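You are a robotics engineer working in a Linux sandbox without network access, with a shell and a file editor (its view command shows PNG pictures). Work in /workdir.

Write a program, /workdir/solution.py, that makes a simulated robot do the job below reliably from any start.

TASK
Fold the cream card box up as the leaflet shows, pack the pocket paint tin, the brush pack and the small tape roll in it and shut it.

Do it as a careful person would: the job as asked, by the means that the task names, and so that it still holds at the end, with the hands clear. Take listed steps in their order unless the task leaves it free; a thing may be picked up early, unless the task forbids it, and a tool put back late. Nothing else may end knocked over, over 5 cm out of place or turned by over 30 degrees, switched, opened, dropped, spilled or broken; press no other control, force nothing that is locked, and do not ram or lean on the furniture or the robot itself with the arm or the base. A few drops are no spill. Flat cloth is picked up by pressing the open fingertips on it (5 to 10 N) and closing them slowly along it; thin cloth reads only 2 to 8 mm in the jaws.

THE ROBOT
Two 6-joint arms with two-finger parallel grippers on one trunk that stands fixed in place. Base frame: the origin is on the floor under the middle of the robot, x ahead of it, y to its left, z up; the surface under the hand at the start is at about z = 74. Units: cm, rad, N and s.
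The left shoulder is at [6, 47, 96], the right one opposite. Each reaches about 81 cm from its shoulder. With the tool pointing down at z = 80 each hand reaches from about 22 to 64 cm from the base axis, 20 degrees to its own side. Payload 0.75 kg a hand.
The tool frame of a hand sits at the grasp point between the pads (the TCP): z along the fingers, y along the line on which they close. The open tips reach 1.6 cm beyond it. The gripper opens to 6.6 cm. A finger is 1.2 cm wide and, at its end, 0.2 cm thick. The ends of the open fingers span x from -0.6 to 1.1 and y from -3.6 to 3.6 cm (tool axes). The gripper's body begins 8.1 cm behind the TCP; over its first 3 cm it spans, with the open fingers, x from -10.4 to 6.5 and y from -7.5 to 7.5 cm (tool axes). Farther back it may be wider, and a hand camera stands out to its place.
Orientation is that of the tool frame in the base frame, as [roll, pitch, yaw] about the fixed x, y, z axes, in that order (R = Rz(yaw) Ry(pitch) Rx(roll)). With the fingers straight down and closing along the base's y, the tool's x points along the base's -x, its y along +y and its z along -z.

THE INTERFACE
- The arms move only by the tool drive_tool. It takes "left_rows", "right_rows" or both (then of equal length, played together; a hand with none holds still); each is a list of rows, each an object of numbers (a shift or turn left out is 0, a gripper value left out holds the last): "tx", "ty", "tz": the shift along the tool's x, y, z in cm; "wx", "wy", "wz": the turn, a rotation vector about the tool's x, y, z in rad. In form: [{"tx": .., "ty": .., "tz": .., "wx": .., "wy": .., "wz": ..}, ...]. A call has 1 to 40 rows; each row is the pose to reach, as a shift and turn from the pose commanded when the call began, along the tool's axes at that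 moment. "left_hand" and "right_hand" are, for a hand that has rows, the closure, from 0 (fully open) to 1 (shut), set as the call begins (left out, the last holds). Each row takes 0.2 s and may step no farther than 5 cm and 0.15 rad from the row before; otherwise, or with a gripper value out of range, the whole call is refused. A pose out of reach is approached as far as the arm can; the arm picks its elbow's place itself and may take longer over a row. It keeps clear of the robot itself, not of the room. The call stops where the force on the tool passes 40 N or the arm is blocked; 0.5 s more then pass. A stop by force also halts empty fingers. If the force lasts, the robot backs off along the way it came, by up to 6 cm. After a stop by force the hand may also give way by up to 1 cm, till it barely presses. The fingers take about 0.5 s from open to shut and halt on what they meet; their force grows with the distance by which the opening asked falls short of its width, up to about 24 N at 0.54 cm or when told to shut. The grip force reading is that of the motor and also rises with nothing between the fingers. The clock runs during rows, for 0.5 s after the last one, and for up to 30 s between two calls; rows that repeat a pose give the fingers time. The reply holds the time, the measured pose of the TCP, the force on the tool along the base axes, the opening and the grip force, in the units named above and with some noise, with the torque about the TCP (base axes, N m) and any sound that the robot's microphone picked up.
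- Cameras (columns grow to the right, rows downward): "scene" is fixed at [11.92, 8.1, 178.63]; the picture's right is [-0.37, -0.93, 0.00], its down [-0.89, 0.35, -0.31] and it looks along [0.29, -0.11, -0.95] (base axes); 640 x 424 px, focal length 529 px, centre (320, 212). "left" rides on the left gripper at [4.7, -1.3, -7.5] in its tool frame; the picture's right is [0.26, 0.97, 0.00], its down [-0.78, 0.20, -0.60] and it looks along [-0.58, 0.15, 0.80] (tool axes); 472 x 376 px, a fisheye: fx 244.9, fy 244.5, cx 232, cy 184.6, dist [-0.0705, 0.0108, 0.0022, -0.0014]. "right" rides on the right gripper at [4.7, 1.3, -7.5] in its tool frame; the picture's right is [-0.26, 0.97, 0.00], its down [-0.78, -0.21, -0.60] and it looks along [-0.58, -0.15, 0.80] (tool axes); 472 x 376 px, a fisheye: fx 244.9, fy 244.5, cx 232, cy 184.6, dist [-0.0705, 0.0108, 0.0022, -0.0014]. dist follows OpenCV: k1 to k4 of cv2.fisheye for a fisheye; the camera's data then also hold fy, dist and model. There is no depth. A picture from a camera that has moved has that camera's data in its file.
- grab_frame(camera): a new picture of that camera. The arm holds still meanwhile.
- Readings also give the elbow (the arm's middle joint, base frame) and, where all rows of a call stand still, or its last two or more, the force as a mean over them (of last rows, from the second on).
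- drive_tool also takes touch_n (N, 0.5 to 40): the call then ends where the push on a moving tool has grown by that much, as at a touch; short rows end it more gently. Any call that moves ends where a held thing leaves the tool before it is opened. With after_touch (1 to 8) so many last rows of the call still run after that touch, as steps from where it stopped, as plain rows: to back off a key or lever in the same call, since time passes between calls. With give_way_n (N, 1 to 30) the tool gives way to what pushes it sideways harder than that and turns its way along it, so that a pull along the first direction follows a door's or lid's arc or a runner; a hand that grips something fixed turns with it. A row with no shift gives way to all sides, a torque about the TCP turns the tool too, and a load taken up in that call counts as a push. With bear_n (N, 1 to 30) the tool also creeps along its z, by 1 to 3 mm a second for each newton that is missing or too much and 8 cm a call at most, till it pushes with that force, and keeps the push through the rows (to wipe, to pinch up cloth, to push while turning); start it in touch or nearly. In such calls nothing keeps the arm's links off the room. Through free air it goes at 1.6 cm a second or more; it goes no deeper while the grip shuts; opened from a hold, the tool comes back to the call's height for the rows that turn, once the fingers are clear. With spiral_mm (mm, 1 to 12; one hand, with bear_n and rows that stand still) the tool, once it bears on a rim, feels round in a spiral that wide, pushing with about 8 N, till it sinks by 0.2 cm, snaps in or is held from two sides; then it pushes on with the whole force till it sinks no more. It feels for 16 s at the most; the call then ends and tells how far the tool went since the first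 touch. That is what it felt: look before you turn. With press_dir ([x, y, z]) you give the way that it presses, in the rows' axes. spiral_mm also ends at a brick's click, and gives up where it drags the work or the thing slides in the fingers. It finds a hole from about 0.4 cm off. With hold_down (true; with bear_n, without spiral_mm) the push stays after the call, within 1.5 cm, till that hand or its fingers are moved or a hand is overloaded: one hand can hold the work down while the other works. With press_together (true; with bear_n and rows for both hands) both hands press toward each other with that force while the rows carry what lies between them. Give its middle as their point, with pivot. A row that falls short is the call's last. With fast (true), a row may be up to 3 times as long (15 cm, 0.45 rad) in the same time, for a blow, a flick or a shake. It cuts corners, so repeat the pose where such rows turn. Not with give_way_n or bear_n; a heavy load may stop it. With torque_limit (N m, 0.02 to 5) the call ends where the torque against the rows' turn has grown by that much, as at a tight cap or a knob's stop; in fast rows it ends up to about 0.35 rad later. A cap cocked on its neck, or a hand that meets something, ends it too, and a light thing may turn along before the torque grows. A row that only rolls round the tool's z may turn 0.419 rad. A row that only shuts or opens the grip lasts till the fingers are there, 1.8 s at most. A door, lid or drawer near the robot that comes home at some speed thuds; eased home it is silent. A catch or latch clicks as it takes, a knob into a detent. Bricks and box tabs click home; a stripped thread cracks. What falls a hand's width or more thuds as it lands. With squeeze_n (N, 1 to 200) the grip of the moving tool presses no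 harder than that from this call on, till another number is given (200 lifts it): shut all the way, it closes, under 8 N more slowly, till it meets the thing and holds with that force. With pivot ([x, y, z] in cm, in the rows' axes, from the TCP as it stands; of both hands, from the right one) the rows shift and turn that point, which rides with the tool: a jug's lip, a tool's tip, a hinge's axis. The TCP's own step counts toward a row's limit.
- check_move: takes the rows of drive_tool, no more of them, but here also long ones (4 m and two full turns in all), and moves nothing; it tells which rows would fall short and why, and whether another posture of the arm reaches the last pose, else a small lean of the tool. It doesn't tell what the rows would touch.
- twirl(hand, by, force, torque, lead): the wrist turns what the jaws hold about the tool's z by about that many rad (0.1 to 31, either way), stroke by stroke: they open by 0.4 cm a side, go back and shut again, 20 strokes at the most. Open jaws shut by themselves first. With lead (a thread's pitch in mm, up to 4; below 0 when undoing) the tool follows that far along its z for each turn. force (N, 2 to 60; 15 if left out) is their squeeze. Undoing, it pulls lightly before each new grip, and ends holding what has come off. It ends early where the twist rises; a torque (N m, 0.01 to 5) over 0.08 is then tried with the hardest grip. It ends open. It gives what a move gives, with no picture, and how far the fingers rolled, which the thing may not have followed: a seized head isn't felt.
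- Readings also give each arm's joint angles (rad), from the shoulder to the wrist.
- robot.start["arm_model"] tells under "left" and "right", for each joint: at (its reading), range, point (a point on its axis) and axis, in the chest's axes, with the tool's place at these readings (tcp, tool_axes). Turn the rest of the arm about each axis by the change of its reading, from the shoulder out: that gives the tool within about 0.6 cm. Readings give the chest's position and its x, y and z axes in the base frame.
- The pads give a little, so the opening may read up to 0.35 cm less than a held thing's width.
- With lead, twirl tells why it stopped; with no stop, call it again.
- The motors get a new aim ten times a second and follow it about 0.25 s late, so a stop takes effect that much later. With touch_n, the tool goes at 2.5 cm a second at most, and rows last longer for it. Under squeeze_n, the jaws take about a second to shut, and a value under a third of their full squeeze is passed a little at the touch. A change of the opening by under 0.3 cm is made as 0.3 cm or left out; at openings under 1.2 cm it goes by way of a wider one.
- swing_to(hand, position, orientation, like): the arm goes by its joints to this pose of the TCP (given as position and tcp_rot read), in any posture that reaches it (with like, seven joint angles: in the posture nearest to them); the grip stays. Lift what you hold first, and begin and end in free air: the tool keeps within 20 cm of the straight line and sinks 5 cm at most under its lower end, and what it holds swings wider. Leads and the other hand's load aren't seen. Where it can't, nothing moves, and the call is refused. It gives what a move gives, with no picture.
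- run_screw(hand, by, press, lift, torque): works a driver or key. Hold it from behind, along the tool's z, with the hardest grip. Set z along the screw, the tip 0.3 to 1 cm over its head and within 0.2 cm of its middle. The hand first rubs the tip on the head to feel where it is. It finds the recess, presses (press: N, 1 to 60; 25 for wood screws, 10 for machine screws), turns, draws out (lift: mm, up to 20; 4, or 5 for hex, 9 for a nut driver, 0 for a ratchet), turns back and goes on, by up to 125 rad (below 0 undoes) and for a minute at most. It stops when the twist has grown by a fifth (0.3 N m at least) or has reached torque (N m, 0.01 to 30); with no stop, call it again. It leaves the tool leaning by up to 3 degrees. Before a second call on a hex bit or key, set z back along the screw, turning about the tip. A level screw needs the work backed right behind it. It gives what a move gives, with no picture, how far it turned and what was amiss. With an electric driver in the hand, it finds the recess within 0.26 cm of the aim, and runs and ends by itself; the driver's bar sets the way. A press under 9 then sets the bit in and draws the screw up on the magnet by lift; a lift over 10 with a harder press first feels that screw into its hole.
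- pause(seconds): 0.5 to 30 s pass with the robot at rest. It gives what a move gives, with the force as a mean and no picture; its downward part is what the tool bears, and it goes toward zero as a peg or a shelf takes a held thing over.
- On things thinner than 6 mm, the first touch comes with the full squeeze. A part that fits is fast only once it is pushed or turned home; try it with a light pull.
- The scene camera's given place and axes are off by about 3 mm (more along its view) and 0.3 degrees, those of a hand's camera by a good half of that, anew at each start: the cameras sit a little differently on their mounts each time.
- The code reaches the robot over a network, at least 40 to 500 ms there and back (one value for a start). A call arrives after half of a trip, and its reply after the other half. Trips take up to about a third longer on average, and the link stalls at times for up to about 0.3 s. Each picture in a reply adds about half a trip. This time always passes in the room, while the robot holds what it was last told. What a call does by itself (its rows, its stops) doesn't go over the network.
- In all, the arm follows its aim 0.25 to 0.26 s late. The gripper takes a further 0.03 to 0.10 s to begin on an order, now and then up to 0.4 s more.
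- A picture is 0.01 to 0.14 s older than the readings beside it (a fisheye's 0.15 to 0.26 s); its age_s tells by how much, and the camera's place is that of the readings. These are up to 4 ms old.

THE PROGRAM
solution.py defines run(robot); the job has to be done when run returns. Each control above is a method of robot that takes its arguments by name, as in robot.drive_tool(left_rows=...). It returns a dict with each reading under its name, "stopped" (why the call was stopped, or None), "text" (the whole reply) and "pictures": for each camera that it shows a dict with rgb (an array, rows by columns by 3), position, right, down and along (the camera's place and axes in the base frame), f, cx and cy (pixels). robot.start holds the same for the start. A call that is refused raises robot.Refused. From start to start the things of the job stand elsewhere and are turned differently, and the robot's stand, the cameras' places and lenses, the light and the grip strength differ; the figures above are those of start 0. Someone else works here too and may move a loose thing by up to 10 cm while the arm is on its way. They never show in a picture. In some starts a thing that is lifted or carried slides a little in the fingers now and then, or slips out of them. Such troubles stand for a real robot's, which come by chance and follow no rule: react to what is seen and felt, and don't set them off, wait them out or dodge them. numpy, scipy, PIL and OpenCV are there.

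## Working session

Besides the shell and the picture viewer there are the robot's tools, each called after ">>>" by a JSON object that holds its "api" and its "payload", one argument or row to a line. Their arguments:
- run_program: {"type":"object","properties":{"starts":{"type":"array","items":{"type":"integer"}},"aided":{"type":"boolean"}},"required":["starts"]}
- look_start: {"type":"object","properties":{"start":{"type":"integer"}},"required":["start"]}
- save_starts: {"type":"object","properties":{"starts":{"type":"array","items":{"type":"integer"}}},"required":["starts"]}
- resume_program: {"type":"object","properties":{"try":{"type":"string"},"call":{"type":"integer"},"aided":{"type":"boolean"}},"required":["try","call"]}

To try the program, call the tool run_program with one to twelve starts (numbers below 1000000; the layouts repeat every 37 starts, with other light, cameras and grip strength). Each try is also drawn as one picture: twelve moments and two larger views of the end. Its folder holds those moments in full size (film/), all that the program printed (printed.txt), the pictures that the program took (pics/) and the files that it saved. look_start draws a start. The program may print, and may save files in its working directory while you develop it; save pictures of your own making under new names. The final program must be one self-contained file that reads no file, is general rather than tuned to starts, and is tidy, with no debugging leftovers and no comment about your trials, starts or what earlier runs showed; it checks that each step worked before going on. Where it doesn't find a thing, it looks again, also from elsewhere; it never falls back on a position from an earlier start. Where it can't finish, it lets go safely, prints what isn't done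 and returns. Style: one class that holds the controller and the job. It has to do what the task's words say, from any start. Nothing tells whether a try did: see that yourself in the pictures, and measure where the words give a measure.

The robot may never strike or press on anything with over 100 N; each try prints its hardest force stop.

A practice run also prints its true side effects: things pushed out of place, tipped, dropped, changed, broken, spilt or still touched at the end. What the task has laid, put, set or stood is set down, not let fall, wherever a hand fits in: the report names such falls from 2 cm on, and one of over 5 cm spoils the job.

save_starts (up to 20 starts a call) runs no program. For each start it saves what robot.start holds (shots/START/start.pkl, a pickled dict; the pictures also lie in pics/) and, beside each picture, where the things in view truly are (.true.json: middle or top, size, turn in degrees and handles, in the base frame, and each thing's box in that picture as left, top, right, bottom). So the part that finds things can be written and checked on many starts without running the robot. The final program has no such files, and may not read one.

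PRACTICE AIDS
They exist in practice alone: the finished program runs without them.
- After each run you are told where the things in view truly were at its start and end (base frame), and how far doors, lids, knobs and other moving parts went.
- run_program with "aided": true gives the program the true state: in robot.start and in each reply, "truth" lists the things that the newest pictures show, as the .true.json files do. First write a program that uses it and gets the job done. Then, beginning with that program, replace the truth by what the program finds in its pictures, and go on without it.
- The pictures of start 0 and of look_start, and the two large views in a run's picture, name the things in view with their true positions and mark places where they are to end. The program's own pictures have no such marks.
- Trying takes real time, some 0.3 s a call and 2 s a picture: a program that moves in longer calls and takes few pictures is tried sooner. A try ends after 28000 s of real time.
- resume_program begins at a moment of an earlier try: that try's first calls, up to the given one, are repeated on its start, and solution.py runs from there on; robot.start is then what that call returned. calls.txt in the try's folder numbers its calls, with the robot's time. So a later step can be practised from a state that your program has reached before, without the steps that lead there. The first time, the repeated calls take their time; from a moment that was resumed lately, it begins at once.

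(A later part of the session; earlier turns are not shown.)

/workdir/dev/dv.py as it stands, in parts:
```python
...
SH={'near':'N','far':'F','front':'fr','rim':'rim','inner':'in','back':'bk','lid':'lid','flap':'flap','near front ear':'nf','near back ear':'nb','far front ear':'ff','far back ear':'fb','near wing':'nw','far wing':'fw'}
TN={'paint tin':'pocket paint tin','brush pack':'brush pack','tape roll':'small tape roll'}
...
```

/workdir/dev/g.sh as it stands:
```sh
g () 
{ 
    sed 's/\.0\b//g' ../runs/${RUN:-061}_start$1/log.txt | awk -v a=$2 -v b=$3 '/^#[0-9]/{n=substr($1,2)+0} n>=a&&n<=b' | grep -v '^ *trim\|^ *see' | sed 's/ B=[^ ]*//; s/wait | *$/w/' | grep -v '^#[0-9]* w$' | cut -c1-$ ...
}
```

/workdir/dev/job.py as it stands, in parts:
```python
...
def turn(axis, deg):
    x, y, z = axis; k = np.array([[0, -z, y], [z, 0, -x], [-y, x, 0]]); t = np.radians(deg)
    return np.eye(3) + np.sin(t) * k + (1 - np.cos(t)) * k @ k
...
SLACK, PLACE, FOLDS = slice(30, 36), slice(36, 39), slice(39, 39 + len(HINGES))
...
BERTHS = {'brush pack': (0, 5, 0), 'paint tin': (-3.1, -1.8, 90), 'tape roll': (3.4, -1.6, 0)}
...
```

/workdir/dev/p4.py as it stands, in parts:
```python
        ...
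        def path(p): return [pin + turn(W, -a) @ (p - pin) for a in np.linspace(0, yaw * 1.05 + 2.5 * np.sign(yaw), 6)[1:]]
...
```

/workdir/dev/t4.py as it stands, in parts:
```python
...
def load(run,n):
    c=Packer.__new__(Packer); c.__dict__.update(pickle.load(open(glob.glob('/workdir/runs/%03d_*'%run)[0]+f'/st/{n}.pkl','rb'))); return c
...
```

```bash
cd /workdir/dev; cat > t42.py <<'E'
import pickle,sys,glob,numpy as np
sys.path.insert(0,'.')
from dv import *
for d in sorted(glob.glob(f'../runs/{sys.argv[1]}_start*')):
    n=max(int(os.path.basename(f)[:-4]) for f in glob.glob(d+'/st/*.pkl')); s=pickle.load(open(f'{d}/st/{n}.pkl','rb')); t=s['true']; b=t['cream card box']
    R=turn(W,b['yaw']); o=''
    for k,v in TN.items():
        p=R.T@(np.array(t[v]['centre'])-b['centre']); o+=f" {k[:5]} {p[0]-BERTHS[k][0]:+.1f},{p[1]-BERTHS[k][1]:+.1f},z{p[2]:.1f}/{(t[v]['yaw']-b['yaw']-BERTHS[k][2]+90)%180-90:+.0f}/{t[v]['tilt']}"
    print(d[-11:],o,*[f"{SH[k]}={t[k]['now']:.0f}" for k in('rim','inner','back','lid','flap','near wing','far wing')])
E
python3 t42.py 061; cat p4.py
```

```text
/061_start0  paint +0.1,-0.2,z1.0/+0/0 brush -0.1,-0.3,z1.0/+1/0 tape  -0.1,-0.3,z1.1/+4/0 rim=90 in=89 bk=88 lid=95 flap=85 nw=98 fw=101
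/061_start1  paint -0.2,+0.5,z1.0/+0/0 brush -0.2,+0.5,z1.0/+0/0 tape  -0.5,+0.1,z1.1/-15/0 rim=92 in=87 bk=86 lid=79 flap=89 nw=97 fw=101
061_start10  paint +0.0,+0.1,z1.0/+0/0 brush +0.1,+0.2,z1.0/+0/0 tape  +0.0,-0.1,z1.1/-57/0 rim=92 in=87 bk=88 lid=95 flap=85 nw=98 fw=100
061_start12  paint -1.3,-0.1,z1.0/-1/0 brush -1.3,+0.4,z1.0/-1/0 tape  -1.1,+0.4,z1.1/+73/0 rim=93 in=86 bk=87 lid=89 flap=90 nw=101 fw=97
061_start13  paint +0.1,-0.1,z1.0/-1/0 brush +0.0,+0.2,z1.0/-1/0 tape  +0.1,-0.2,z1.1/-23/0 rim=95 in=84 bk=88 lid=95 flap=85 nw=97 fw=98
061_start16  paint -0.2,-0.5,z1.0/-1/0 brush -0.3,+0.2,z1.0/-1/0 tape  -0.1,-0.0,z1.1/-60/0 rim=93 in=86 bk=88 lid=95 flap=85 nw=96 fw=99
/061_start2  paint -0.4,-0.2,z1.0/-1/0 brush -0.2,+0.1,z1.0/-1/0 tape  -0.3,-0.3,z1.1/-33/0 rim=86 in=94 bk=88 lid=95 flap=85 nw=98 fw=102
/061_start4  paint -0.1,-0.2,z1.0/-1/0 brush +0.0,+0.0,z1.0/+0/0 tape  -0.1,-0.4,z1.1/-57/0 rim=93 in=86 bk=88 lid=94 flap=86 nw=98 fw=102
/061_start5  paint +0.1,-0.7,z1.0/+0/0 brush +0.4,-0.2,z1.0/+0/0 tape  +0.3,-0.4,z1.1/-3/0 rim=94 in=85 bk=88 lid=95 flap=85 nw=102 fw=100
/061_start6  paint +0.0,+1.6,z1.0/-1/0 brush +0.4,+1.0,z1.0/-1/0 tape  -0.2,-0.0,z1.1/+63/0 rim=64 in=104 bk=88 lid=95 flap=97 nw=97 fw=98
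/061_start7  paint +0.2,+0.2,z1.0/-1/0 brush +0.1,-0.1,z1.0/+2/0 tape  +0.1,+0.0,z1.1/-19/0 rim=93 in=87 bk=88 lid=95 flap=85 nw=98 fw=100
/061_start8  paint -0.1,+0.2,z1.0/-1/0 brush +0.0,+0.2,z1.0/+0/0 tape  -0.2,-0.2,z1.1/-36/0 rim=93 in=86 bk=88 lid=95 flap=85 nw=98 fw=99
    # ---- moving things about
    def slide(self, h, path, force=10):
        """Drag what the fingertip presses on through the points of path."""
        R, z = self.goal[h][1], self.goal[h][0][2]
        way = unit((path[0] - self.goal[h][0]) * vec(1, 1, 0))
        self.shift(h, way * .1, push=(way * .35 - W) * force, rows=2)
        self.move(h, [(vec(*p[:2], z), R) for p in path], step=.7, ease=2, push=(way * .35 - W) * force)
        self.shift(h, 0, push=-force * W, rows=2)

    def presser(self, hands, spots, path, avoid=None):
        """Hand, point and attitude for pressing on one of spots (cost, u, v) and following path(point)."""
        ways = []
        for h in hands:
            options = [(extra + c, [(p, R)], (h, p, R)) for extra, u, v in spots for p in [self.at(u, v, .3)] if min(p[0], path(p)[-1][0]) > self.near + 2
                       for c, R in self.attitudes(h, p)]
            ways += [(cost + 20 * max(0, 1 - self.margin(h, [(x, R) for x in path(p)], 0, avoid)), (h, p, R))
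                     for cost, _, (_, p, R) in self.ranked(h, options, 0, keep=40, avoid=avoid, panels=self.standing())]
        self.note('presser', round(min(w[0] for w in ways)))
        return min(ways, key=lambda w: w[0])[1]

    def turn_box(self):
        """Pin one end of the box with the right hand and swing the other round with the left."""
        yaw = np.degrees(self.x[PLACE][2])
        pins = [(0, 0, -15.5), (4, 0, -10.6)] if self.angle['front'] + abs(self.angle['inner']) < 8 else [(0, 0, -3), (2, 0, 0)]
        _, pin, R = self.presser(['right'], pins, lambda p: [p])
        def path(p): return [pin + turn(W, -a) @ (p - pin) for a in np.linspace(0, yaw * 1.05 + 2.5 * np.sign(yaw), 6)[1:]]
        spots = [(0, u, 10.6) for u in (-11, 11) if self.angle['far'] + self.angle['near'] < 5] + [(3, u, 25) for u in (-6, 0, 6)] + [(10, 0, 10.6)] * (pins[0][2] < -10)
        _, p, S = self.presser(['left'], spots, path, self.balls('right', pin, R, 0))
        self.hold('right', pin, R, 4); self.hold('left', p, S, 11)
        self.slide('left', path(self.goal['left'][0]), 11)
        self.x[PLACE] = *(pin + turn(W, -yaw) @ (self.O - pin))[:2], 0
        self.let_go('left'); self.let_go('right')

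    def drag_box(self, to):
        flat = [(0, 0, 10.6), (3, 0, 16), (0, 0, -3), (0, 0, 2)] + [(1, 0, -10.6)] * bool(self.angle['front'] < 5)
        h, p, R = self.presser(HANDS, flat, lambda p: [p + to - self.O])
        self.park(HANDS[h == 'left']); self.hold(h, p, R, 8)
        self.slide(h, [self.goal[h][0] + to - self.O], 8)
        self.x[PLACE][:2] = to[:2]
        self.let_go(h)

    def lead_box(self, to):
        """Take the finished tray by its double wall, which also sets it square."""
        h = 'right'
        def ends(R):
            p, back = self.at(0, -7.8, 3.1), self.B.T
            return [(p, R), (to + back @ (p - self.O), back @ R)]
        R = self.best(h, [(c, ends(R), R) for c, R in self.squared(self.B[:, 1])], 4)
        self.travel(h, ends(R)[0][0] - 7 * R[:, 2], R, grip=4, squeeze_n=200)
        self.look(h)
        start, end = ends(R)
        self.move(h, [start], step=1.5, ease=2)
        self.grip(h, 0, rows=8, squeeze_n=16)
        if not .5 < self.gap(h) < 1.4: raise InterruptedError('the double wall is not in the fingers')
        self.move(h, [end], step=.8, swing=.02, ease=2, push=-1.5 * W)
        self.grip(h, 4, squeeze_n=200)
        self.shift(h, -6 * end[1][:, 2], step=1.5)
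        self.x[PLACE] = *to[:2], 0

    def place_box(self, x, y, slack=1.1):
        """Bring the box to a place on the table, square to its edges."""
        self.place = x, y; to = vec(x, y, self.table)
        def askew(): return abs(np.degrees(self.x[PLACE][2])) > (6 if self.angle['far'] < 5 else 9) * slack**.5
        for _ in range(8):
            if not askew() and np.linalg.norm(to - self.O) < slack: return
            self.step('moving the box into reach', lambda: self.lead_box(to) if self.firm else self.turn_box() if askew() else self.drag_box(to))
        if np.linalg.norm(to - self.O) > 3: raise RuntimeError('moving the box into reach')

    def relocate(self, work, gap, cost):
        """If there is a free place where the work on the box is much better within reach, bring the box there and begin the step anew."""
        room = self.room_map([footprint(n, p) for n, p in self.items.items() if n not in self.packed])
        Rs, ts = self.frames(); rim = (np.einsum('nij,nj->ni', Rs[EDGES[0]], EDGES[1]) + ts[EDGES[0]])[:, :2]
        best = cost - 16, None
        for x, y in itertools.product(np.arange(max(self.near + 7.5, 34), self.far - 15, 2), np.arange(max(self.right + 5.5, -17) if self.packed else max(self.right + 10, -8), self.right + 43, 2)):
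            d = vec(x, y, self.table) - self.O; far = np.linalg.norm(d)
            if far < 1.5 or far > 13 or min(room(rim + d[:2] * t).min() for t in (.3, .6, 1)) < min(1.2, room(rim).min() - .1): continue
            for h in work:
                options = [(c + far, [(p + d, *rest) for p, *rest in poses], None) for c, poses, _ in work[h] if c + far < best[0]
                           and all(p[2] > self.table + 1.2 or p[0] + d[0] - 3.3 * abs(R[0, 1]) > self.near + 1 for p, R, *_ in poses)]
                best = min([best] + [(c, (x, y)) for c, *_ in self.ranked(h, options, gap)], key=lambda b: b[0])
        self.note('relocate', round(cost), best)
        if best[1]:
            self.place_box(*best[1])
            raise InterruptedError('the box has been brought into reach')

    def box_track(self, places):
        """The outlines that the box's panels cover as it is turned square and dragged through places."""
        pin = self.at(0, -15.5); yaw = np.degrees(self.x[PLACE][2])
        poses = [(pin + turn(W, -a) @ (self.O - pin), yaw - a) for a in np.linspace(0, yaw, 4)]
        for x, y in places: poses += [(p, 0) for p in np.linspace(poses[-1][0], vec(x, y, 0), 8)]
        shapes = [(np.column_stack([p[3], np.zeros(len(p[3]))]) @ R.T + t) for n, p in PANELS.items() for R, t in [self.placed(n)]]
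        return [(shape @ turn(W, a).T + p)[:, :2] for p, a in poses for shape in shapes]

    def room_map(self, outlines):
        """A function that tells how far points on the table lie from the outlines."""
        image = np.ones((400, 400), np.uint8)
        for outline in outlines: cv2.fillPoly(image, [np.int32((outline + [0, 55]) * 4 * 16)], 0, shift=4)
        distance = cv2.distanceTransform(image, cv2.DIST_L2, 5) / 4
        return lambda points: self.sample(distance, (points + [0, 55]) * 4)

    def parking(self, name, items, room, reach, spacing):
        """The nearest pose for a thing, lying along x, that room finds clear and that keeps its distance from the other things."""
        places = np.dstack(np.meshgrid(np.arange(self.near, self.far, .5), np.arange(self.right, self.right + 22, .5))).reshape(-1, 2)
        half = SIZES[name][:2] / 2
        shape = places[:, None] + np.dstack(np.meshgrid(np.linspace(-1, 1, 7), np.linspace(-1, 1, 3))).reshape(-1, 2) * half
        others = self.room_map([footprint(n, p) for n, p in items.items() if n != name])
        fingers = places[:, None] + [[0, half[1] + 1], [0, -half[1] - 1]]
        good = ((room(shape).min(1) > 0) & (others(shape).min(1) > spacing) & (others(fingers).min(1) > 1.8) & (places - half > [self.near + .6, self.right + .6]).all(1)
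                & (np.linalg.norm(places - self.arm['right']['point'][1][:2], axis=1) < reach))
        if good.any(): return vec(*min(places[good], key=lambda p: np.linalg.norm(p - items[name][:2]) - min(p[1] - half[1] - self.right, 2)), 0)

    def plan_room(self, xs):
        """Choose where the box is folded, and the new places of the things that lie in the way."""
        plans = []
        for y in np.arange(min(3, self.right + 37.5), 18):
            pry = [footprint('tape roll', vec(xs[-1], y - 19.5, 0))]
            distance = self.room_map(self.box_track([(x, y) for x in xs]) + pry)
            for order in itertools.permutations(self.items):
                items, moves = dict(self.items), []
                for name in order:
                    outline = footprint(name, items[name])
                    if distance(np.linspace(outline, np.roll(outline, 1, 0), 6)).min() > 1.3: continue
                    items[name] = self.parking(name, items, lambda p: distance(p) - 1.9, 61, 1.3)
                    if items[name] is None: break
                    moves.append((name, items[name]))
                else: plans.append((y * 1.5 + max(y - 7, 0) * 3 + sum(4 + np.linalg.norm((p - self.items[n])[:2]) * .2 for n, p in moves), y, moves))
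            if plans and y > min(p[1] for p in plans) + 4: break
        if not plans: raise RuntimeError('there is no room to fold the box')
        return min(plans, key=lambda p: p[0])[1:]

    def look_down(self, x, y, height):
        R = upright(V); self.travel('right', self.reachable('right', vec(x, y, self.table + height), R), R, grip=6.6); self.wait(.5)
        return self.view('right')

    def find(self, name):
        """Look for a thing, first where it was seen last and then from other places."""
        posts = [(self.near + dx, self.right + dy, 16) for dx, dy in ((6, 9), (22, 8), (34, 4), (12, 22), (26, 20))]
        for i, post in enumerate([None] + posts):
            if post is None and name not in self.items:
                pose = self.spot(self.overview(), name)
                if pose is None: continue
                self.items[name] = pose
            x, y, z = post or (*self.items[name][:2] - [7, 0], 12)
            view = self.look_down(max(x, 22), y, z)
            poses = {n: self.spot(view, n) for n in SIZES}
            self.items.update({n: p for n, p in poses.items() if p is not None})
            if poses[name] is not None: return
        raise RuntimeError(f'the {name} is not to be seen')

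    def grasps(self, name, to, rise):
        """(cost, poses, tag) of the ways to take a thing and bring it to a pose."""
        pose, round_ = self.items[name], name == 'tape roll'
        for spin, tip, cant in itertools.product(range(0, 360, 30) if round_ else (0, 180), (0, 12, -12, 23, -23, 33, -33), (0, 6, -6)):
            G = turn(W, spin) @ lean(U, tip) @ lean(V, cant) @ upright(V)
            for change in range(-120, 121, 30) if round_ else (to[2] - pose[2] + 90) % 180 - 90 + vec(0, 180, -180):
                def poses(G=G, change=change):
                    return [(vec(*(pose + (to - pose) * t)[:2], self.table + .5 + .5 * abs(G[2, 0]) + z), turn(W, pose[2] + change * t) @ G)
                            for t, z in ((0, 0), (0, rise), (.33, rise), (.67, rise), (1, rise), (1, .3 * (rise > 4)))]
                yield abs(tip) * .4 + abs(cant) * 1.5 + abs(change) * .02, poses, (G, change)

    def fetch(self, name):
        """Slide a thing that can't be taken where it lies to a better place."""
        h, p = 'right', vec(*self.items[name][:2], self.table + SIZES[name][2])
        room = self.room_map(self.box_track([])[:len(PANELS)] + [footprint(n, x) for n, x in self.items.items() if n != name])
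        outline = footprint(name, self.items[name]); outline = np.linspace(outline, np.roll(outline, 1, 0), 5).reshape(-1, 2)
        def merit(d):
            clear = [room(outline + d[:2] * t).min() for t in np.linspace(0, 1, 8)]
            if min(clear) < min(clear[0], 1) - .1 or (outline + d[:2] < [self.near + .6, self.right + .6]).any(): return -np.inf
            return min(clear[-1], 3.5) * 3 - max(np.linalg.norm((p + d - self.arm[h]['point'][1])[:2]), 55) - np.linalg.norm(d) * .1
        d = max((heading(a) * r for a in range(0, 360, 15) for r in range(2, 17)), key=merit)
        if np.isinf(merit(d)): raise RuntimeError(f'the {name} is hemmed in')
        R = self.best(h, [(c, [(p, R), (p + d, R)], R) for c, R in self.attitudes(h, p)], 0, panels=self.standing())
        self.travel(h, p - 7 * R[:, 2], R, grip=6.6)
        p = vec(*self.confirm(name)[:2], p[2])
        self.grip(h, 0, rows=1, squeeze_n=200)
        self.press(h, p, 7); self.slide(h, [p + d], 7); self.let_go(h)

    def confirm(self, name):
        self.wait(.5)
        pose, known = self.spot(self.view('right'), name), self.items[name]
        if pose is None: raise InterruptedError(f'the {name} is not under the hand')
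        pose[2] = known[2] + (pose[2] - known[2] + 90) % 180 - 90
        self.items[name] = pose
        if np.linalg.norm((pose - known) * [1, 1, .1]) > 1.5: raise InterruptedError(f'the {name} has moved')
        return pose

    def carry(self, name, to, rise, then=np.zeros(3)):
        """Take a thing, lift it by rise, lower it at to, slide it on by then and let it go."""
        h, width = 'right', SIZES[name][1]
        opening = min(width + 1.9, 6.6)
        cost, poses, (G, change) = self.ranked(h, self.grasps(name, to, rise), width + .8, enough=.6, panels=self.standing(), items=set(self.items) - {name})[0]
        self.note('grasp', name, round(cost), np.round(G[:, 2], 2), round(change))
        if cost > 45: return self.fetch(name)
        (p, R), known = poses[0], self.items[name]
        self.travel(h, p - 7.5 * R[:, 2], R, grip=6.6, squeeze_n=200)
        pose = self.confirm(name)
        p, R = vec(*pose[:2], p[2]), turn(W, pose[2] - known[2]) @ R
        self.move(h, [(p - 3 * R[:, 2], R), (p, R)], step=.9, ease=2, grip=opening)
        self.grip(h, 0, rows=10, squeeze_n=8)
        if abs(self.gap(h) - width + .15) > .6: raise InterruptedError(f'the {name} is not in the fingers')
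        self.load = name
        self.shift(h, rise * W, step=1.5)
        self.move(h, poses[2:5], step=2., ease=2)
        if self.gap(h) < width - .8: raise InterruptedError(f'the {name} has slipped')
        self.go(h, poses[5][0] + W * .5, step=1., ease=2)
        if then.any(): self.shift(h, then, step=.6, ease=2)
        self.shift(h, -.6 * W, step=.25, push=-1. * W)
        self.load = None
        self.grip(h, min(width + .7, 6.6), squeeze_n=200)
        self.shift(h, -8 * self.goal[h][1][:, 2], step=1.5)
        self.items[name] = vec(*(to + then)[:2], to[2])

    def make_room(self, xs):
        """Put aside what lies in the box's way; gives the y at which it is to be folded."""
        for _ in range(9):
            y, moves = self.plan_room(xs)
            self.note('room', y, moves)
            if not moves: return y
            try: self.carry(*moves[0], 2.4)
            except InterruptedError as why: self.back_off(why)
            self.find(moves[0][0])
        raise RuntimeError('making room for the box')

    def lies_packed(self, name):
        x, y, yaw = self.items[name]; u, v = ((footprint(name, self.items[name]) - self.O[:2]) @ self.B[:2, :2]).T
        return np.abs(u).max() < 7.2 and v.min() > -6.9 and v.max() < 7.4

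    def pack(self, name):
        def put():
            u, v, yaw = BERTHS[name]; short = 2 * (name == 'brush pack')
            self.carry(name, vec(*self.at(u, v - short)[:2], yaw + np.degrees(self.x[PLACE][2])), 6, self.B[:, 1] * short)
        self.find(name)
        self.attempt(f'packing the {name}', lambda: self.lies_packed(name), put, 6, lambda: (self.survey(), self.find(name)))
        self.packed.append(name)
```

```bash
cd /workdir/dev; cat > t43.py <<'E'
import pickle,sys,glob,numpy as np
sys.path.insert(0,'.')
from dv import *
d='../runs/'+sys.argv[1]
for n in sys.argv[2:]:
    s=pickle.load(open(f'{d}/st/{n}.pkl','rb')); t=s['true']; b=t['cream card box']
    R=turn(W,b['yaw']); o=''
    for k,v in TN.items():
        p=R.T@(np.array(t[v]['centre'])-b['centre']); o+=f" {k[:5]} {p[0]-BERTHS[k][0]:+.1f},{p[1]-BERTHS[k][1]:+.1f}"
    print(n,o,b['centre'],b['yaw'],np.round(s['x'][PLACE]*[1,1,57.3],1),*[f"{SH[k]}={t[k]['now']:.0f}" for k in SH])
E
python3 t43.py 061_start12 900 980 1010 1024 1028 1029 1030 1034 1045; python3 t43.py 061_start2 1014 1015 1016; . ./g.sh; g 12 1036 1047 150; ls ../runs/061_start12/p10[34]*
```

```text
900  paint -0.5,-0.8 brush -0.6,-0.2 tape  -0.4,-0.1 [36.5, -16.5, 74.2] 2.0 [ 36.3 -17.4   1.7] N=91 F=91 fr=89 rim=86 in=93 bk=-0 lid=0 flap=0 nf=90 nb=95 ff=90 fb=91 nw=101 fw=36
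980  paint -0.5,-0.7 brush -0.7,-0.2 tape  -0.4,-0.1 [38.0, -6.8, 74.1] 1.0 [38. -8.  1.] N=91 F=91 fr=89 rim=84 in=95 bk=0 lid=-0 flap=65 nf=90 nb=94 ff=90 fb=91 nw=101 fw=98
1010  paint -0.5,-0.6 brush -0.7,-0.2 tape  -0.4,-0.1 [38.1, -6.8, 74.1] 1.0 [37.9 -7.3  0.8] N=91 F=91 fr=90 rim=94 in=87 bk=91 lid=16 flap=59 nf=90 nb=94 ff=90 fb=92 nw=101 fw=98
1024  paint -0.5,-0.7 brush -0.6,-0.2 tape  -0.3,-0.2 [38.0, -6.9, 74.1] 1.0 [37.9 -7.3  0.8] N=91 F=91 fr=89 rim=92 in=87 bk=88 lid=81 flap=106 nf=90 nb=94 ff=90 fb=92 nw=101 fw=98
1028  paint -0.5,-0.7 brush -0.7,-0.2 tape  -0.3,-0.1 [37.9, -7.0, 74.1] 0.0 [37.9 -7.3  0.8] N=91 F=91 fr=89 rim=92 in=87 bk=88 lid=87 flap=91 nf=90 nb=94 ff=90 fb=92 nw=101 fw=98
1029  paint -0.5,-0.7 brush -0.7,-0.2 tape  -0.3,-0.1 [37.9, -7.0, 74.1] 0.0 [37.9 -7.3  0.8] N=91 F=91 fr=89 rim=92 in=87 bk=87 lid=89 flap=90 nf=90 nb=90 ff=90 fb=90 nw=101 fw=98
1030  paint -0.6,-0.8 brush -0.7,-0.3 tape  -0.4,-0.2 [38.0, -6.9, 74.1] 0.0 [37.9 -7.3  0.8] N=91 F=91 fr=89 rim=92 in=87 bk=87 lid=89 flap=90 nf=90 nb=90 ff=90 fb=90 nw=101 fw=97
1034  paint -0.6,-0.8 brush -0.7,-0.2 tape  -0.4,-0.2 [38.0, -6.9, 74.1] 0.0 [37.9 -7.3  0.8] N=91 F=91 fr=89 rim=92 in=87 bk=87 lid=89 flap=90 nf=90 nb=90 ff=90 fb=90 nw=101 fw=97
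1045  paint -0.6,-0.8 brush -0.7,-0.2 tape  -0.4,-0.2 [38.0, -6.9, 74.1] 0.0 [37.9 -7.3  0.8] N=91 F=91 fr=89 rim=92 in=87 bk=87 lid=89 flap=90 nf=90 nb=90 ff=90 fb=90 nw=101 fw=97
1014  paint -0.4,-0.2 brush -0.2,+0.1 tape  -0.3,-0.3 [37.6, -8.5, 74.1] -1.0 [38.3 -7.3  0.3] N=92 F=92 fr=89 rim=86 in=94 bk=87 lid=86 flap=91 nf=90 nb=92 ff=90 fb=92 nw=99 fw=102
1015  paint -0.4,-0.2 brush -0.2,+0.1 tape  -0.3,-0.3 [37.6, -8.5, 74.1] -1.0 [38.3 -7.3  0.3] N=92 F=92 fr=89 rim=86 in=94 bk=88 lid=93 flap=87 nf=90 nb=92 ff=90 fb=92 nw=99 fw=102
1016  paint -0.4,-0.2 brush -0.2,+0.1 tape  -0.3,-0.3 [37.6, -8.5, 74.1] -1.0 [38.3 -7.3  0.3] N=92 F=92 fr=89 rim=86 in=94 bk=88 lid=95 flap=85 nf=90 nb=90 ff=90 fb=90 nw=98 fw=102
#1036  r -8.2,-18.5,20.1 e-0,0.1,0.1 F-0,-1,2 g6.6 | 
    gauge right [ 0.19  0.14  0.03  0.74 -0.84 -0.53]
#1038  r -8.5,-24.9,17.1 e-0.2,-0,0.1 F8,5,1 g6.6 | 
#1039  l -2.4,42.7,24.4 e0.2,0,-0 F9,-4,1 g6.6 | 
#1040  l -7.2,41.2,19.8 e0.2,-0.2,-0.2 F0,-1,4 g6.6 | 
    gauge left [-0.04 -0.1  -0.48 -0.65 -0.46  0.15]
#1042  l -2.6,10.2,24.7 e0.2,0,-0.2 F-10,17,-7 g6.6 | 
#1044  pic left | 
#1045  l -7.4,32.9,17.2 e0.1,-0.2,0.2 F7,-8,0 g6.6 | 
#1047  pic scene | 
../runs/061_start12/p1044l.png
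../runs/061_start12/p1047s.png
```

```bash
cd /workdir/dev; . ./g.sh; g 6 590 625 140; ./ls_ 061_start6 | tail -22 | cut -c1-200; grep -n "def trials" -A42 p3.py
```

```text
#590  r -2.8,-7.5,2.5 e0.2,0.3,1.2 F-6,-7,15 g1.9 | 
#591  r -2.7,-7.7,2.4 e0.3,0,1.1 F-4,-6,16 g1.3 | in=131 rim=36
    pinch 1.32
#592  l 0.2,5.1,1.4 e0.3,-0.1,0.1 F-1,2,-6 g0 | in=127 rim=48
#593  l 0.2,5.1,9.1 e0.3,-0.1,0.1 F-1,1,-4 g0 | in=124 rim=55 bk=-1
#594  l 8.3,-5.5,11.8 e0.2,-0.1,0.2 F-12,12,-0 g4 | in=121 rim=58
#596  pic left | 
#597  l 7.5,-7.5,9.1 e0.5,0.3,0.9 F-10,12,1 g0 |  left hand out of reach, approached as far as the arm can: row 4 (row 4: the arm would meet
#598  l 7.5,-7.5,8.4 e0.5,0.3,1.9 F3,-3,4 g0 | left hand out of reach, approached as far as the arm can: row 3 (row 3: the arm would meet th
#599  l 7.4,-7.5,6.1 e0.4,0.5,0.9 F1,1,2 g0 | 
#601  l 7.2,-7.2,5.3 e0.2,0.9,0.1 F-1,3,7 g0 | 
#602 wait | rim=59
#603  l 7.2,-7.2,5.3 e0.2,0.9,0.1 F-1,-0,16 g0 | in=120 fr=90
#605  l 7.2,-7.2,5.3 e0.2,0.9,0.1 F8,-6,26 g0 | rim=60
#606 wait | bk=-0
#607  r -2.9,-7.8,2 e0.6,0.3,0.7 F4,6,32 g0.8 | in=112 rim=68
#608 wait | in=100 rim=80 heard: click, click
#609  r -3.4,-8.4,0.4 e0,-0.3,-2 F4,5,2 g1.9 | in=99 F=89 stopped in row 2 (right hand): the force on the tool passed its limit at 46 N (the
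    BACK OFF stopped in row 2 (right hand): the force on the tool passed its limit at 46 N (the readings are from after the stop); the comma
#610  r -3.2,-8.2,0.9 e0.2,0.2,0.3 F6,9,-4 g6.5 |
#611  r -3.4,-8.2,7.8 e0.1,0.1,0.1 F-2,-2,-5 g6.5 | 
#612  l 7.2,-7.1,5.7 e0.8,-0.7,2.4 F10,-13,-3 g0 |
#613  l 7.8,-6,12.5 e0.8,-0.4,2.4 F-1,1,-5 g0 | 
#614 SURVEY r -3.7,-34.3,24.9 e-0.1,0.1,0.2 F7,6,1 g6.5 | 
#615  r -8.7,-33.3,20.1 e-0,0.1,0.1 F1,1,3 g6.5 | 
    gauge right [-0.05 -0.   -0.13  0.96 -0.31 -0.29]
#617  r -8.3,-24.7,17 e0,-0.1,0 F-5,-7,0 g6.5 | 
#618  l -1.3,28.1,25.3 e0,0.4,1 F5,-4,2 g0 | 
#619  l -5.9,26.5,20.6 e0.2,-0,0.6 F-0,1,1 g0 | 
    gauge left [ 0.05  0.05  0.48 -2.53 -2.26  0.28]
#621  l -2.4,-3.3,25 e0.4,0,0.1 F-7,14,-6 g6.6 | 
#623  pic left | 
    vis survey [ 0.7 -0.1  0.7] fr=90-1 
    STATE N=92 in=99 nb=93 rim=80 nf=90 fr=90 ff=90 F=89 fb=92
    ##### pack_all
    at 623
#624  l -5.8,33,17.2 e0.2,-0.3,0.2 F5,-3,-0 g6.6 | 
#625  r 3.3,-27.7,12 e0.1,0.1,0 F-5,-2,2 g6.5 | 
352 near back ear -> N=76 nb=93 B=35.5,6.7,0.1/0/0
375 far front ear
375 move -> B=34.3,10.9,0.1/1/0
392 move -> B=33.7,12.1,0.1/1/0 {BACK OFF the box has been brought into reach} ->
411 far front ear -> ff=86 F=80 fb=-31 B=33.7,11.9,0.1/0/0
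434 far back ear -> N=77 nf=82 F=76 fb=93 B=33.6,11.6,0.1/0/0
457 move -> B=37.1,6.9,0.1/-1/0 [fold_front]
474 raising the front wall -> in=34 rim=1 nf=85 fr=50 B=36.9,7.1,0.1/1/0
526 righting the near side -> N=92 nf=89 B=36.9,7.3,0.1/1/0
545 righting the far side -> nf=88 ff=88 F=92 fb=92 B=36.6,7.4,0.1/2/0
566 rolling the front wall in {BACK OFF stopped in row 2 (right hand): the force on the tool passed i} {gauge right [-0.05 -0. -0.13 0.96 -0.31 -0.29]} {gauge left [ 0.05 0.05 0.48 -2.53 -2.26 0.28]} 
633 move -> in=102 rim=77 B=37.5,-6,0.1/0/0
648 packing the brush pack -> B=37.5,-6,0/0/0
669 packing the paint tin ->
701 packing the tape roll -> [fold_lid]
718 move -> in=104 rim=75 B=40.7,-16.7,0/1/0
730 near wing -> nw=97 B=40.3,-16.5,0/1/0
785 move -> in=106 rim=73 B=35.7,-17,0.1/0/0
796 far wing -> fw=99 B=36.1,-17.3,0/1/0
846 flap -> flap=66 B=36.3,-17.4,0/2/0
893 move -> in=92 nb=87 rim=51 fr=86 fb=91 B=37.9,-7.2,0/0/0 -> [shut_lid]
910 shutting the lid -> N=90 in=104 nb=90 rim=64 fr=89 bk=88 lid=95 F=90 fb=89 fw=98 flap=97 B=37.7,-8.4,0/-1/0
205:    def trials(self, name):
206-        """The angles at which a panel, and those that bend with it, may have been left."""
207-        def rolled(front, roll):
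208-            rim = np.interp(roll, (0, 50, 90, 118, 180), (0, 4, 14, 38, 88))
209-            return dict(front=front, rim=rim, inner=roll - rim)
210-        if name == 'inner': return [rolled(self.angle['front'], roll) for roll in range(0, 130, 3)]
211-        if name == 'front':
212-            return ([rolled(0, roll) for roll in range(0, 80, 4)] + [rolled(front, roll) for front in (15, 28, 36, 42, 46, 49, 52, 55, 59) for roll in range(20, 130, 5)]
213-                    + [rolled(front, 180) for front in (86, 88, 90)])
214-        if name == 'back':
215-            flap = min(self.angle['flap'], 64)
216-            return ([dict(back=back, lid=lid, flap=flap) for back in range(0, 49, 2) for lid in range(0, 57 if back > 42 else back // 2 + 1, 2)]
217-                    + [dict(back=88, lid=lid, flap=88) for lid in (78, 83, 88, 93) if self.angle['lid'] > 70])
218-        return [{name: a} for a in np.arange(-50 * name.endswith(' ear'), 121, 2.5)]
219-
220-    def bend(self, **angles):
221-        for name, a in angles.items(): self.x[FOLDS.start + HINGES.index(name)] = np.radians(a)
222-
223-    def read_hinge(self, view, name):
224-        """Set a hinge to the angle that the picture bears out best."""
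225-        own = np.array([n == name or name in lineage(n) and not n.endswith(' ear') for n in PANELS])
226-        self.x[SLACK], angle, peaks, fits, trials = view['slack'], self.angle, [], [], self.trials(name)
227-        def surprise(t): return min(sum(abs(t[n] - angle[n]) for n in t) / 10, 3)
228-        for trial in sorted(trials, key=lambda t: surprise(t) - self.merit(view, own, angle | t, 1.5 + (len(t) > 1))):
229-            if len(peaks) < 3 * len(trials[0]) and all(max(abs(trial[n] - p.get(n, 90)) for n in trial) > 7 for p in peaks): peaks.append(trial)
230-        before = self.x.copy(); self.doubt(FOLDS, .04 * own[1:])
231-        for peak in peaks:
232-            self.x = before.copy(); self.bend(**peak)
233-            self.align(view, self.x.copy(), (3, 3), own)
234-            fits.append((self.merit(view) - surprise(peak), self.x[FOLDS]))
235-        self.x = before; self.x[FOLDS], self.x[SLACK] = max(fits, key=lambda f: f[0])[1], 0
236-
237-    def take_in(self, view, names, spread, lost=False):
238-        """Read from a picture where the box lies and how far the named panels are bent; gives the verdict as observe does."""
239-        before, ears = self.x.copy(), [n for n in HINGES if n.endswith(' ear') and PANELS[n][0] in names and self.angle[n] < -10 and n not in names]
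240-        known = np.array([not set(names) & set(lineage(n)) for n in PANELS])
241-        self.doubt(PLACE, spread); self.doubt(FOLDS, .015 * (np.abs(self.x[FOLDS]) > .1))
242-        seen = bool(self.search(view, np.degrees(self.x[PLACE][2]) + np.arange(-45, 46, 3), known)) if lost else self.observe(view, 7, known, 12)
243-        if names and seen is not False:
244-            for name in [*names, *ears]: self.read_hinge(view, name)
245-            self.doubt(PLACE, (.12, .12, .008) if seen else spread)
246-            self.doubt(FOLDS, [.04 if set(names) & set(lineage(n)) else .025 * (abs(a) > 5) for n, a in self.angle.items()])
247-            seen = self.observe(view, 1, least=15)
```

```bash
cd /workdir/dev; for s in 0 1 2 4 5 7 8 10 12 13 16; do echo "-- $s"; sed 's/\.0\b//g; s/ B=[^ ]*//' ../runs/061_start$s/log.txt | grep -v '^ *trim\|^ *see' | awk '/==/{st=$0} /stopped in row/&&/^#/{print st; print p2; print p1; print $0} /^#/&&!/wait \| *$/{p2=p1;p1=$0}' | sed 's/stopped in row/STOP/; s/the force on the tool passed its limit at//' | cut -c1-120; done
```

```text
-- 0
    == rolling the front wall in
#486  r 1.6,-6.9,3.7 e0.1,-0.2,-0.1 F-8,-9,4 g3.5 | in=112 rim=12
#487  r 1.6,-7,3.2 e0.1,-0.2,-0 F-9,-8,6 g3.3 | fr=85 in=122 rim=11
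#488  r 1.5,-7,2.9 e0,-0,0.1 F3,5,2 g2.9 | fr=88 in=131 rim=10 STOP 6 (right hand): the held thing left the tool; the co
    == rolling the front wall in
#489  l -0,5.6,0.4 e0,0,0.1 F-10,13,29 g0 | rim=9
#490  r 1.5,-7,2.7 e0,0,-0.1 F8,10,-0 g2.9 | in=132 rim=8
#491  r 1.5,-7.1,2.7 e-0,0.2,0.3 F6,4,3 g2.4 | fr=90 in=138 STOP 3 (right hand): the held thing left the tool; the comma
    == shutting the lid
#855  r 0.2,-6.9,8 e0.2,0.7,1.2 F-9,-9,16 g6.5 | nb=89 fb=89
#856  r 0.2,-6.8,7.9 e0.2,0.9,2.1 F-6,-5,38 g6.4 | in=90 rim=90 lid=80
#857  r 0.3,-6.8,8 e0.3,0.9,3.2 F-4,-6,2 g6.6 | in=89 lid=79 STOP 3 (right hand):  47 N (the readings are from after the
-- 1
    == rolling the front wall in
#503  r 2.9,-6.9,3.1 e-0.1,-0.1,-0.1 F-4,-4,7 g3.3 | in=120 rim=13 fr=84
#504  r 2.9,-6.9,3.1 e-0.1,0.1,0.3 F-7,-4,6 g3 | in=126 rim=10 fr=86
#505  r 3,-7,2.8 e0,0.2,0.3 F5,6,2 g2.5 | in=133 rim=11 fr=89 STOP 1 (right hand): the held thing left the tool; the com
    == rolling the front wall in
#506  l 0.2,5.5,0.3 e0.2,-0.1,0 F4,-4,27 g0 | in=136 fr=90
#507  r 3,-7.2,2.7 e0,0,0.3 F-9,-6,4 g2.4 | in=138
#508  r 3,-7.3,2.8 e0,0.3,0.5 F7,7,3 g1.8 | in=137 rim=18 STOP 6 (right hand): the held thing left the tool; the command
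    == rolling the front wall in
#556  r 3.3,-7.8,3.3 e0.4,0.2,0.9 F10,8,36 g0.8 | 
#557 wait | in=108 rim=72
#558  r 2.2,-8.5,0.6 e-0.6,-0.3,-0.7 F-1,-1,-0 g1.5 | in=110 rim=63 nb=94 STOP 1 (left hand):  43 N (the readings are fr
    == rolling the front wall in
#625  r 0.3,-7.9,0.3 e-1.2,0.2,-2.1 F-9,-12,34 g0.8 | in=109 rim=71
#626 wait | in=103 rim=77 bk=-0
#627  r 0.4,-8.1,0.2 e-1.1,0.1,-1.1 F3,4,3 g1.4 | rim=78 STOP 1 (right hand):  53 N (the readings are from after the sto
    == shutting the lid
#1056  r -0.2,-6.5,7.9 e-0.2,1,1.2 F-8,-6,14 g6.6 | bk=86 nb=91 fb=90 lid=79 flap=89
#1057  r -0.1,-6.4,7.8 e-0.1,1.2,2 F-2,0,36 g6.5 | in=92 rim=88 nb=89 fb=89
#1058  r -0.1,-6.5,7.8 e-0.1,1.2,3.1 F-2,-4,2 g6.5 | in=90 rim=89 fw=101 STOP 4 (right hand):  45 N (the readings are fr
    == shutting the lid
#1101  r -0.1,-6.9,7.5 e-0.1,0.4,0.4 F-6,-4,4 g6.6 |
#1102  r -0,-6.9,8 e-0,0.6,1.2 F-8,-8,16 g6.6 | nb=89 fb=89
#1103  r 0,-6.9,8 e0,0.7,2.1 F-3,-4,4 g6.6 | in=87 rim=92 STOP 5 (right hand):  44 N (the readings are from after the st
-- 2
-- 4
    == rolling the front wall in
#646  r -2.8,-6.6,5.6 e0.2,0.2,0.7 F9,7,-3 g3.4 | 
#647  r -2.7,-6.9,3.8 e0.3,-0.1,0.6 F-6,-10,8 g3.4 | fr=80 nf=89 rim=37 in=92 ff=89
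#648  r -2.9,-7.1,2.9 e0,-0.2,0.2 F4,5,1 g3 | fr=87 nf=90 rim=45 in=105 ff=90 STOP 4 (right hand): the held thing left t
    == rolling the front wall in
#730  l 7,-7.8,5.4 e0,-0.1,0.2 F-7,7,29 g0 | bk=-0
#731 wait | rim=70 in=110
#732  l 6.9,-7.9,5.5 e-0.1,-0.1,0.3 F3,-2,0 g0 | STOP 5 (left hand):  40 N (the readings are from after the stop); the c
    == rolling the front wall in
#762  r -2.8,-6.6,5.4 e0.2,0.2,0.6 F7,7,-3 g3.4 | fr=89
#763  r -2.7,-7,3.5 e0.3,-0.3,0.3 F-6,-7,7 g3.5 | fr=82 nf=89 rim=37 in=96 ff=89
#764  r -2.7,-6.9,3.3 e0.2,0.1,0.6 F0,-1,1 g2.9 | fr=84 rim=31 in=106 STOP 2 (right hand): the held thing left the tool;
-- 5
    == rolling the front wall in
#597  r -3,-7.2,3.7 e0,-0.4,-0.2 F-6,-8,7 g3.5 | rim=71 in=52
#598  r -3.2,-7.1,3 e-0.2,-0.3,-0.2 F-7,-8,6 g3.2 | fr=86 rim=79 in=56
#599  r -3.1,-7.2,2.8 e-0.1,-0.2,0 F2,3,3 g2.8 | fr=87 rim=81 in=62 STOP 4 (right hand): the held thing left the tool; t
    == rolling the front wall in
#601  r -3.1,-7.2,2.8 e-0.1,-0.2,0 F-9,-10,4 g2.8 | in=62
#602  r -2.9,-7.4,2.5 e0.1,-0.2,0 F-8,-10,4 g2.2 | fr=88 rim=86 in=68
#603  r -2.8,-7.6,2.4 e0.2,-0.1,0.2 F1,2,4 g1.7 | fr=89 rim=90 in=72 STOP 2 (right hand): the held thing left the tool; 
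    == rolling the front wall in
#768  r -2.7,-8,4.5 e0.3,0.2,0 F-3,-3,3 g6.6 | 
#769  r -2.8,-5.4,5.5 e0.2,0,-0.1 F-7,-11,2 g6.6 | nf=90 fr=90 ff=90
#770  r -2.7,-5.7,5.3 e0.3,0.2,-0 F-1,-2,-2 g5.4 | N=91 nf=89 fr=80 ff=89 STOP 2 (left hand):  40 N (the readings are fr
    == rolling the front wall in
#817  r -3.1,-7,3.8 e-0.1,-0.3,-0.1 F-5,-7,6 g3.4 | nf=89 fr=81 rim=62 in=66 ff=89
#818  r -3.1,-6.9,3.3 e-0.1,-0.1,0.1 F-5,-6,6 g3.4 | fr=83 rim=58 in=76
#819  r -3.1,-7.2,2.5 e-0.1,-0.2,-0.3 F-1,0,1 g2.9 | nf=90 fr=87 rim=74 in=79 ff=90 STOP 5 (right hand): the held thing 
-- 7
-- 8

#87  r -3.4,-24.1,0.5 e0,-0.2,-0 F1,-0,5 g4.6 | 
#88  r -3.4,-24.1,2.9 e0,-0.2,0 F-2,-0,-5 g4.6 | 
#89  r -3.2,-24,3.1 e0.4,1.2,0.2 F4,1,1 g2.5 |  STOP 1 (right hand): the held thing left the tool; the commanded pose is
    == folding the far panel
#196  l 10.4,0.3,0.8 e-0.1,0.3,0 F18,-11,-1 g6.6 | 
#197  l 10.2,0.5,0.8 e-0.2,0.5,0 F27,-8,-4 g6.6 |
#198  l 9.9,0.8,0.9 e-0.1,0.3,-1.6 F-8,8,2 g6.6 | STOP 2 (right hand):  40 N (the readings are from after the stop); the
    == rolling the front wall in
#617  r -3.1,-6.9,3.3 e-0.1,-0.2,-0.5 F-6,-8,4 g3.5 | fr=88 in=118
#618  r -3.1,-7.1,2.8 e-0.1,-0.3,-0.5 F-6,-9,5 g3.5 | fr=87 in=127
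#619  r -3.1,-7,2.7 e-0.1,-0.1,-0.1 F-2,-2,2 g2.9 | fr=88 rim=9 in=131 STOP 2 (right hand): the held thing left the tool
    == rolling the front wall in
#620  l -0.4,5.4,0.4 e-0,0.1,0.1 F-3,4,31 g0 | 
#621  r -3.1,-7.1,2.8 e-0.1,-0.1,0.1 F-8,-9,3 g2.9 |
#622  r -3,-7.2,2.8 e0,0.1,0.3 F3,5,1 g2.5 | fr=89 rim=7 in=137 STOP 4 (right hand): the held thing left the tool; the c
-- 10
    == rolling the front wall in
#559  r -3,-7.2,2.8 e-0,-0.4,-0.5 F-6,-9,4 g3.3 | in=115 rim=22 fr=87
#560  r -3,-7.4,2.4 e-0,-0.4,-0.4 F-6,-10,4 g2.9 | in=123 fr=88
#561  r -3.1,-7.7,2.1 e-0.1,-0.4,-0.4 F-1,-1,1 g2.5 | in=134 rim=20 fr=90 STOP 6 (right hand): the held thing left the t
    == rolling the front wall in
#581 wait | stopped (left hand):  40 N (the readings are from after the stop); the commanded pose is 
#582  r -2.6,-8,1.7 e0.6,-0,0.4 F4,5,23 g0.8 |
#584  r -3.1,-8.6,0.5 e0,-0.5,-0.8 F-2,-1,6 g1 | in=124 rim=54 fr=91 bk=-0 STOP 1 (right hand):  40 N (the readings are 
-- 12
    == rolling the front wall in
#505  r 2.6,-7.2,2.5 e-0.4,-0.3,-0.3 F-10,-7,5 g2.9 | fr=89 rim=18 in=129
#506  r 2.6,-7.4,2.4 e-0.4,-0.2,-0.1 F-10,-5,5 g2.5 | fr=91 rim=19 in=137
#507  r 2.5,-7.3,2.4 e-0.5,0.3,0.1 F4,5,2 g1.8 | fr=90 rim=26 in=133 STOP 4 (right hand): the held thing left the tool; 
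    == rolling the front wall in
#577  l -5.3,-7.8,5.6 e0.2,-0.1,0.4 F1,-11,37 g0 |
#579  r 2.9,-7.8,3.3 e0.4,0.1,0.9 F6,3,31 g0.8 | 
#581  r 1.6,-8.4,0.5 e-0.8,-0.4,-0.8 F-3,-3,-1 g1.5 | rim=64 STOP 2 (left hand):  43 N (the readings are from after the 
    == shutting the lid
#1028  r -0.5,-7.7,6.6 e-0.5,-0.2,-0.2 F-8,-6,2 g6.6 | lid=87 flap=91
#1029  r -0.4,-7.6,6 e-0.4,0,0.2 F1,1,20 g6.5 | bk=87 nb=90 fb=90 lid=89 flap=90
#1030  r -0.4,-7.6,6.1 e-0.4,0,1.3 F-2,-3,4 g6.6 | fw=97 STOP 5 (right hand):  43 N (the readings are from after the sto
    == shutting the lid
#1104  l -8.8,32.9,17.3 e0.1,-0,0.3 F7,-6,-0 g6.6 | 
#1105  r -0.4,-4.7,11 e-0.4,-0.2,-0.1 F-1,-2,2 g0 | 
#1106  r -0.6,-4.8,6.2 e-0.6,-0.3,1.1 F2,3,4 g0 | STOP 16 (right hand):  49 N (the readings are from after the stop); th
    == shutting the lid
#1118  pic right | 
#1119  r -0.2,-4.7,11 e-0.2,-0.2,-0.1 F2,2,4 g0 | 
#1120  r -0.5,-5,6.1 e-0.5,-0.5,1 F-3,-3,0 g0 | STOP 16 (right hand):  48 N (the readings are from after the stop); the 
    == shutting the lid
#1132  pic right | 
#1133  r -0.4,-4.9,10.8 e-0.4,-0.4,-0.3 F-5,-5,2 g0 | 
#1134  r -0.4,-5,6.1 e-0.4,-0.5,1 F-2,-2,2 g0 | STOP 16 (right hand):  46 N (the readings are from after the stop); the 
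-- 13
    == folding the far panel
#117  l 10.4,3.1,0.7 e-0.1,0.1,0 F21,-11,-3 g6.6 | 
#118  l 10.1,3.4,0.8 e-0.3,0.4,0.1 F31,-9,-6 g6.6 |
#119  l 9.5,3.9,0.9 e-0.3,0.5,-1.6 F-8,5,2 g6.6 | STOP 3 (right hand):  40 N (the readings are from after the stop); the
    == rolling the front wall in
#764 wait | in=72
#765  l -5.6,-7.8,5.2 e-0.1,-0.1,0 F1,-7,32 g0 | 
#767  l -5.4,-7.8,5.5 e0.1,-0.1,0.3 F-1,5,0 g0 | rim=88 in=74 STOP 5 (left hand):  40 N (the readings are from after the
-- 16
    == rolling the front wall in
#752  r -3.2,-7.8,1.2 e-0,-0.2,-0.1 F7,9,23 g0.8 | rim=68 in=112
#753 wait | bk=-0 rim=84 in=96 heard: click, click
#754  r -3.5,-8.3,0.3 e-0.3,-0.6,-2.1 F-0,1,2 g1.7 | rim=86 in=94 STOP 2 (right hand):  53 N (the readings are from afte
    == shutting the lid
#1095  r 0.3,-6.9,8 e0.3,0.7,1.2 F-9,-8,14 g6.6 | bk=86 nb=90 fb=89 flap=89
#1096  r 0.4,-6.8,7.9 e0.4,0.8,2.1 F-3,-0,38 g6.4 | rim=92 nb=89 lid=80
#1097  r 0.4,-6.9,8 e0.4,0.8,3.2 F-3,-4,1 g6.6 | rim=94 in=86 nb=90 fb=90 lid=79 STOP 3 (right hand):  51 N (the reading
    == shutting the lid
#1146  r 0,-7,7.6 e0,0.3,0.5 F-7,-4,3 g6.6 | lid=79 flap=89
#1147  r 0,-7,8.1 e0,0.5,1.3 F-9,-10,16 g6.6 | 
#1148  r 0.1,-7,8.1 e0.1,0.7,2.2 F-2,-5,2 g6.6 | fr=90 rim=95 lid=80 nw=96 STOP 5 (right hand):  46 N (the readings are 
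```

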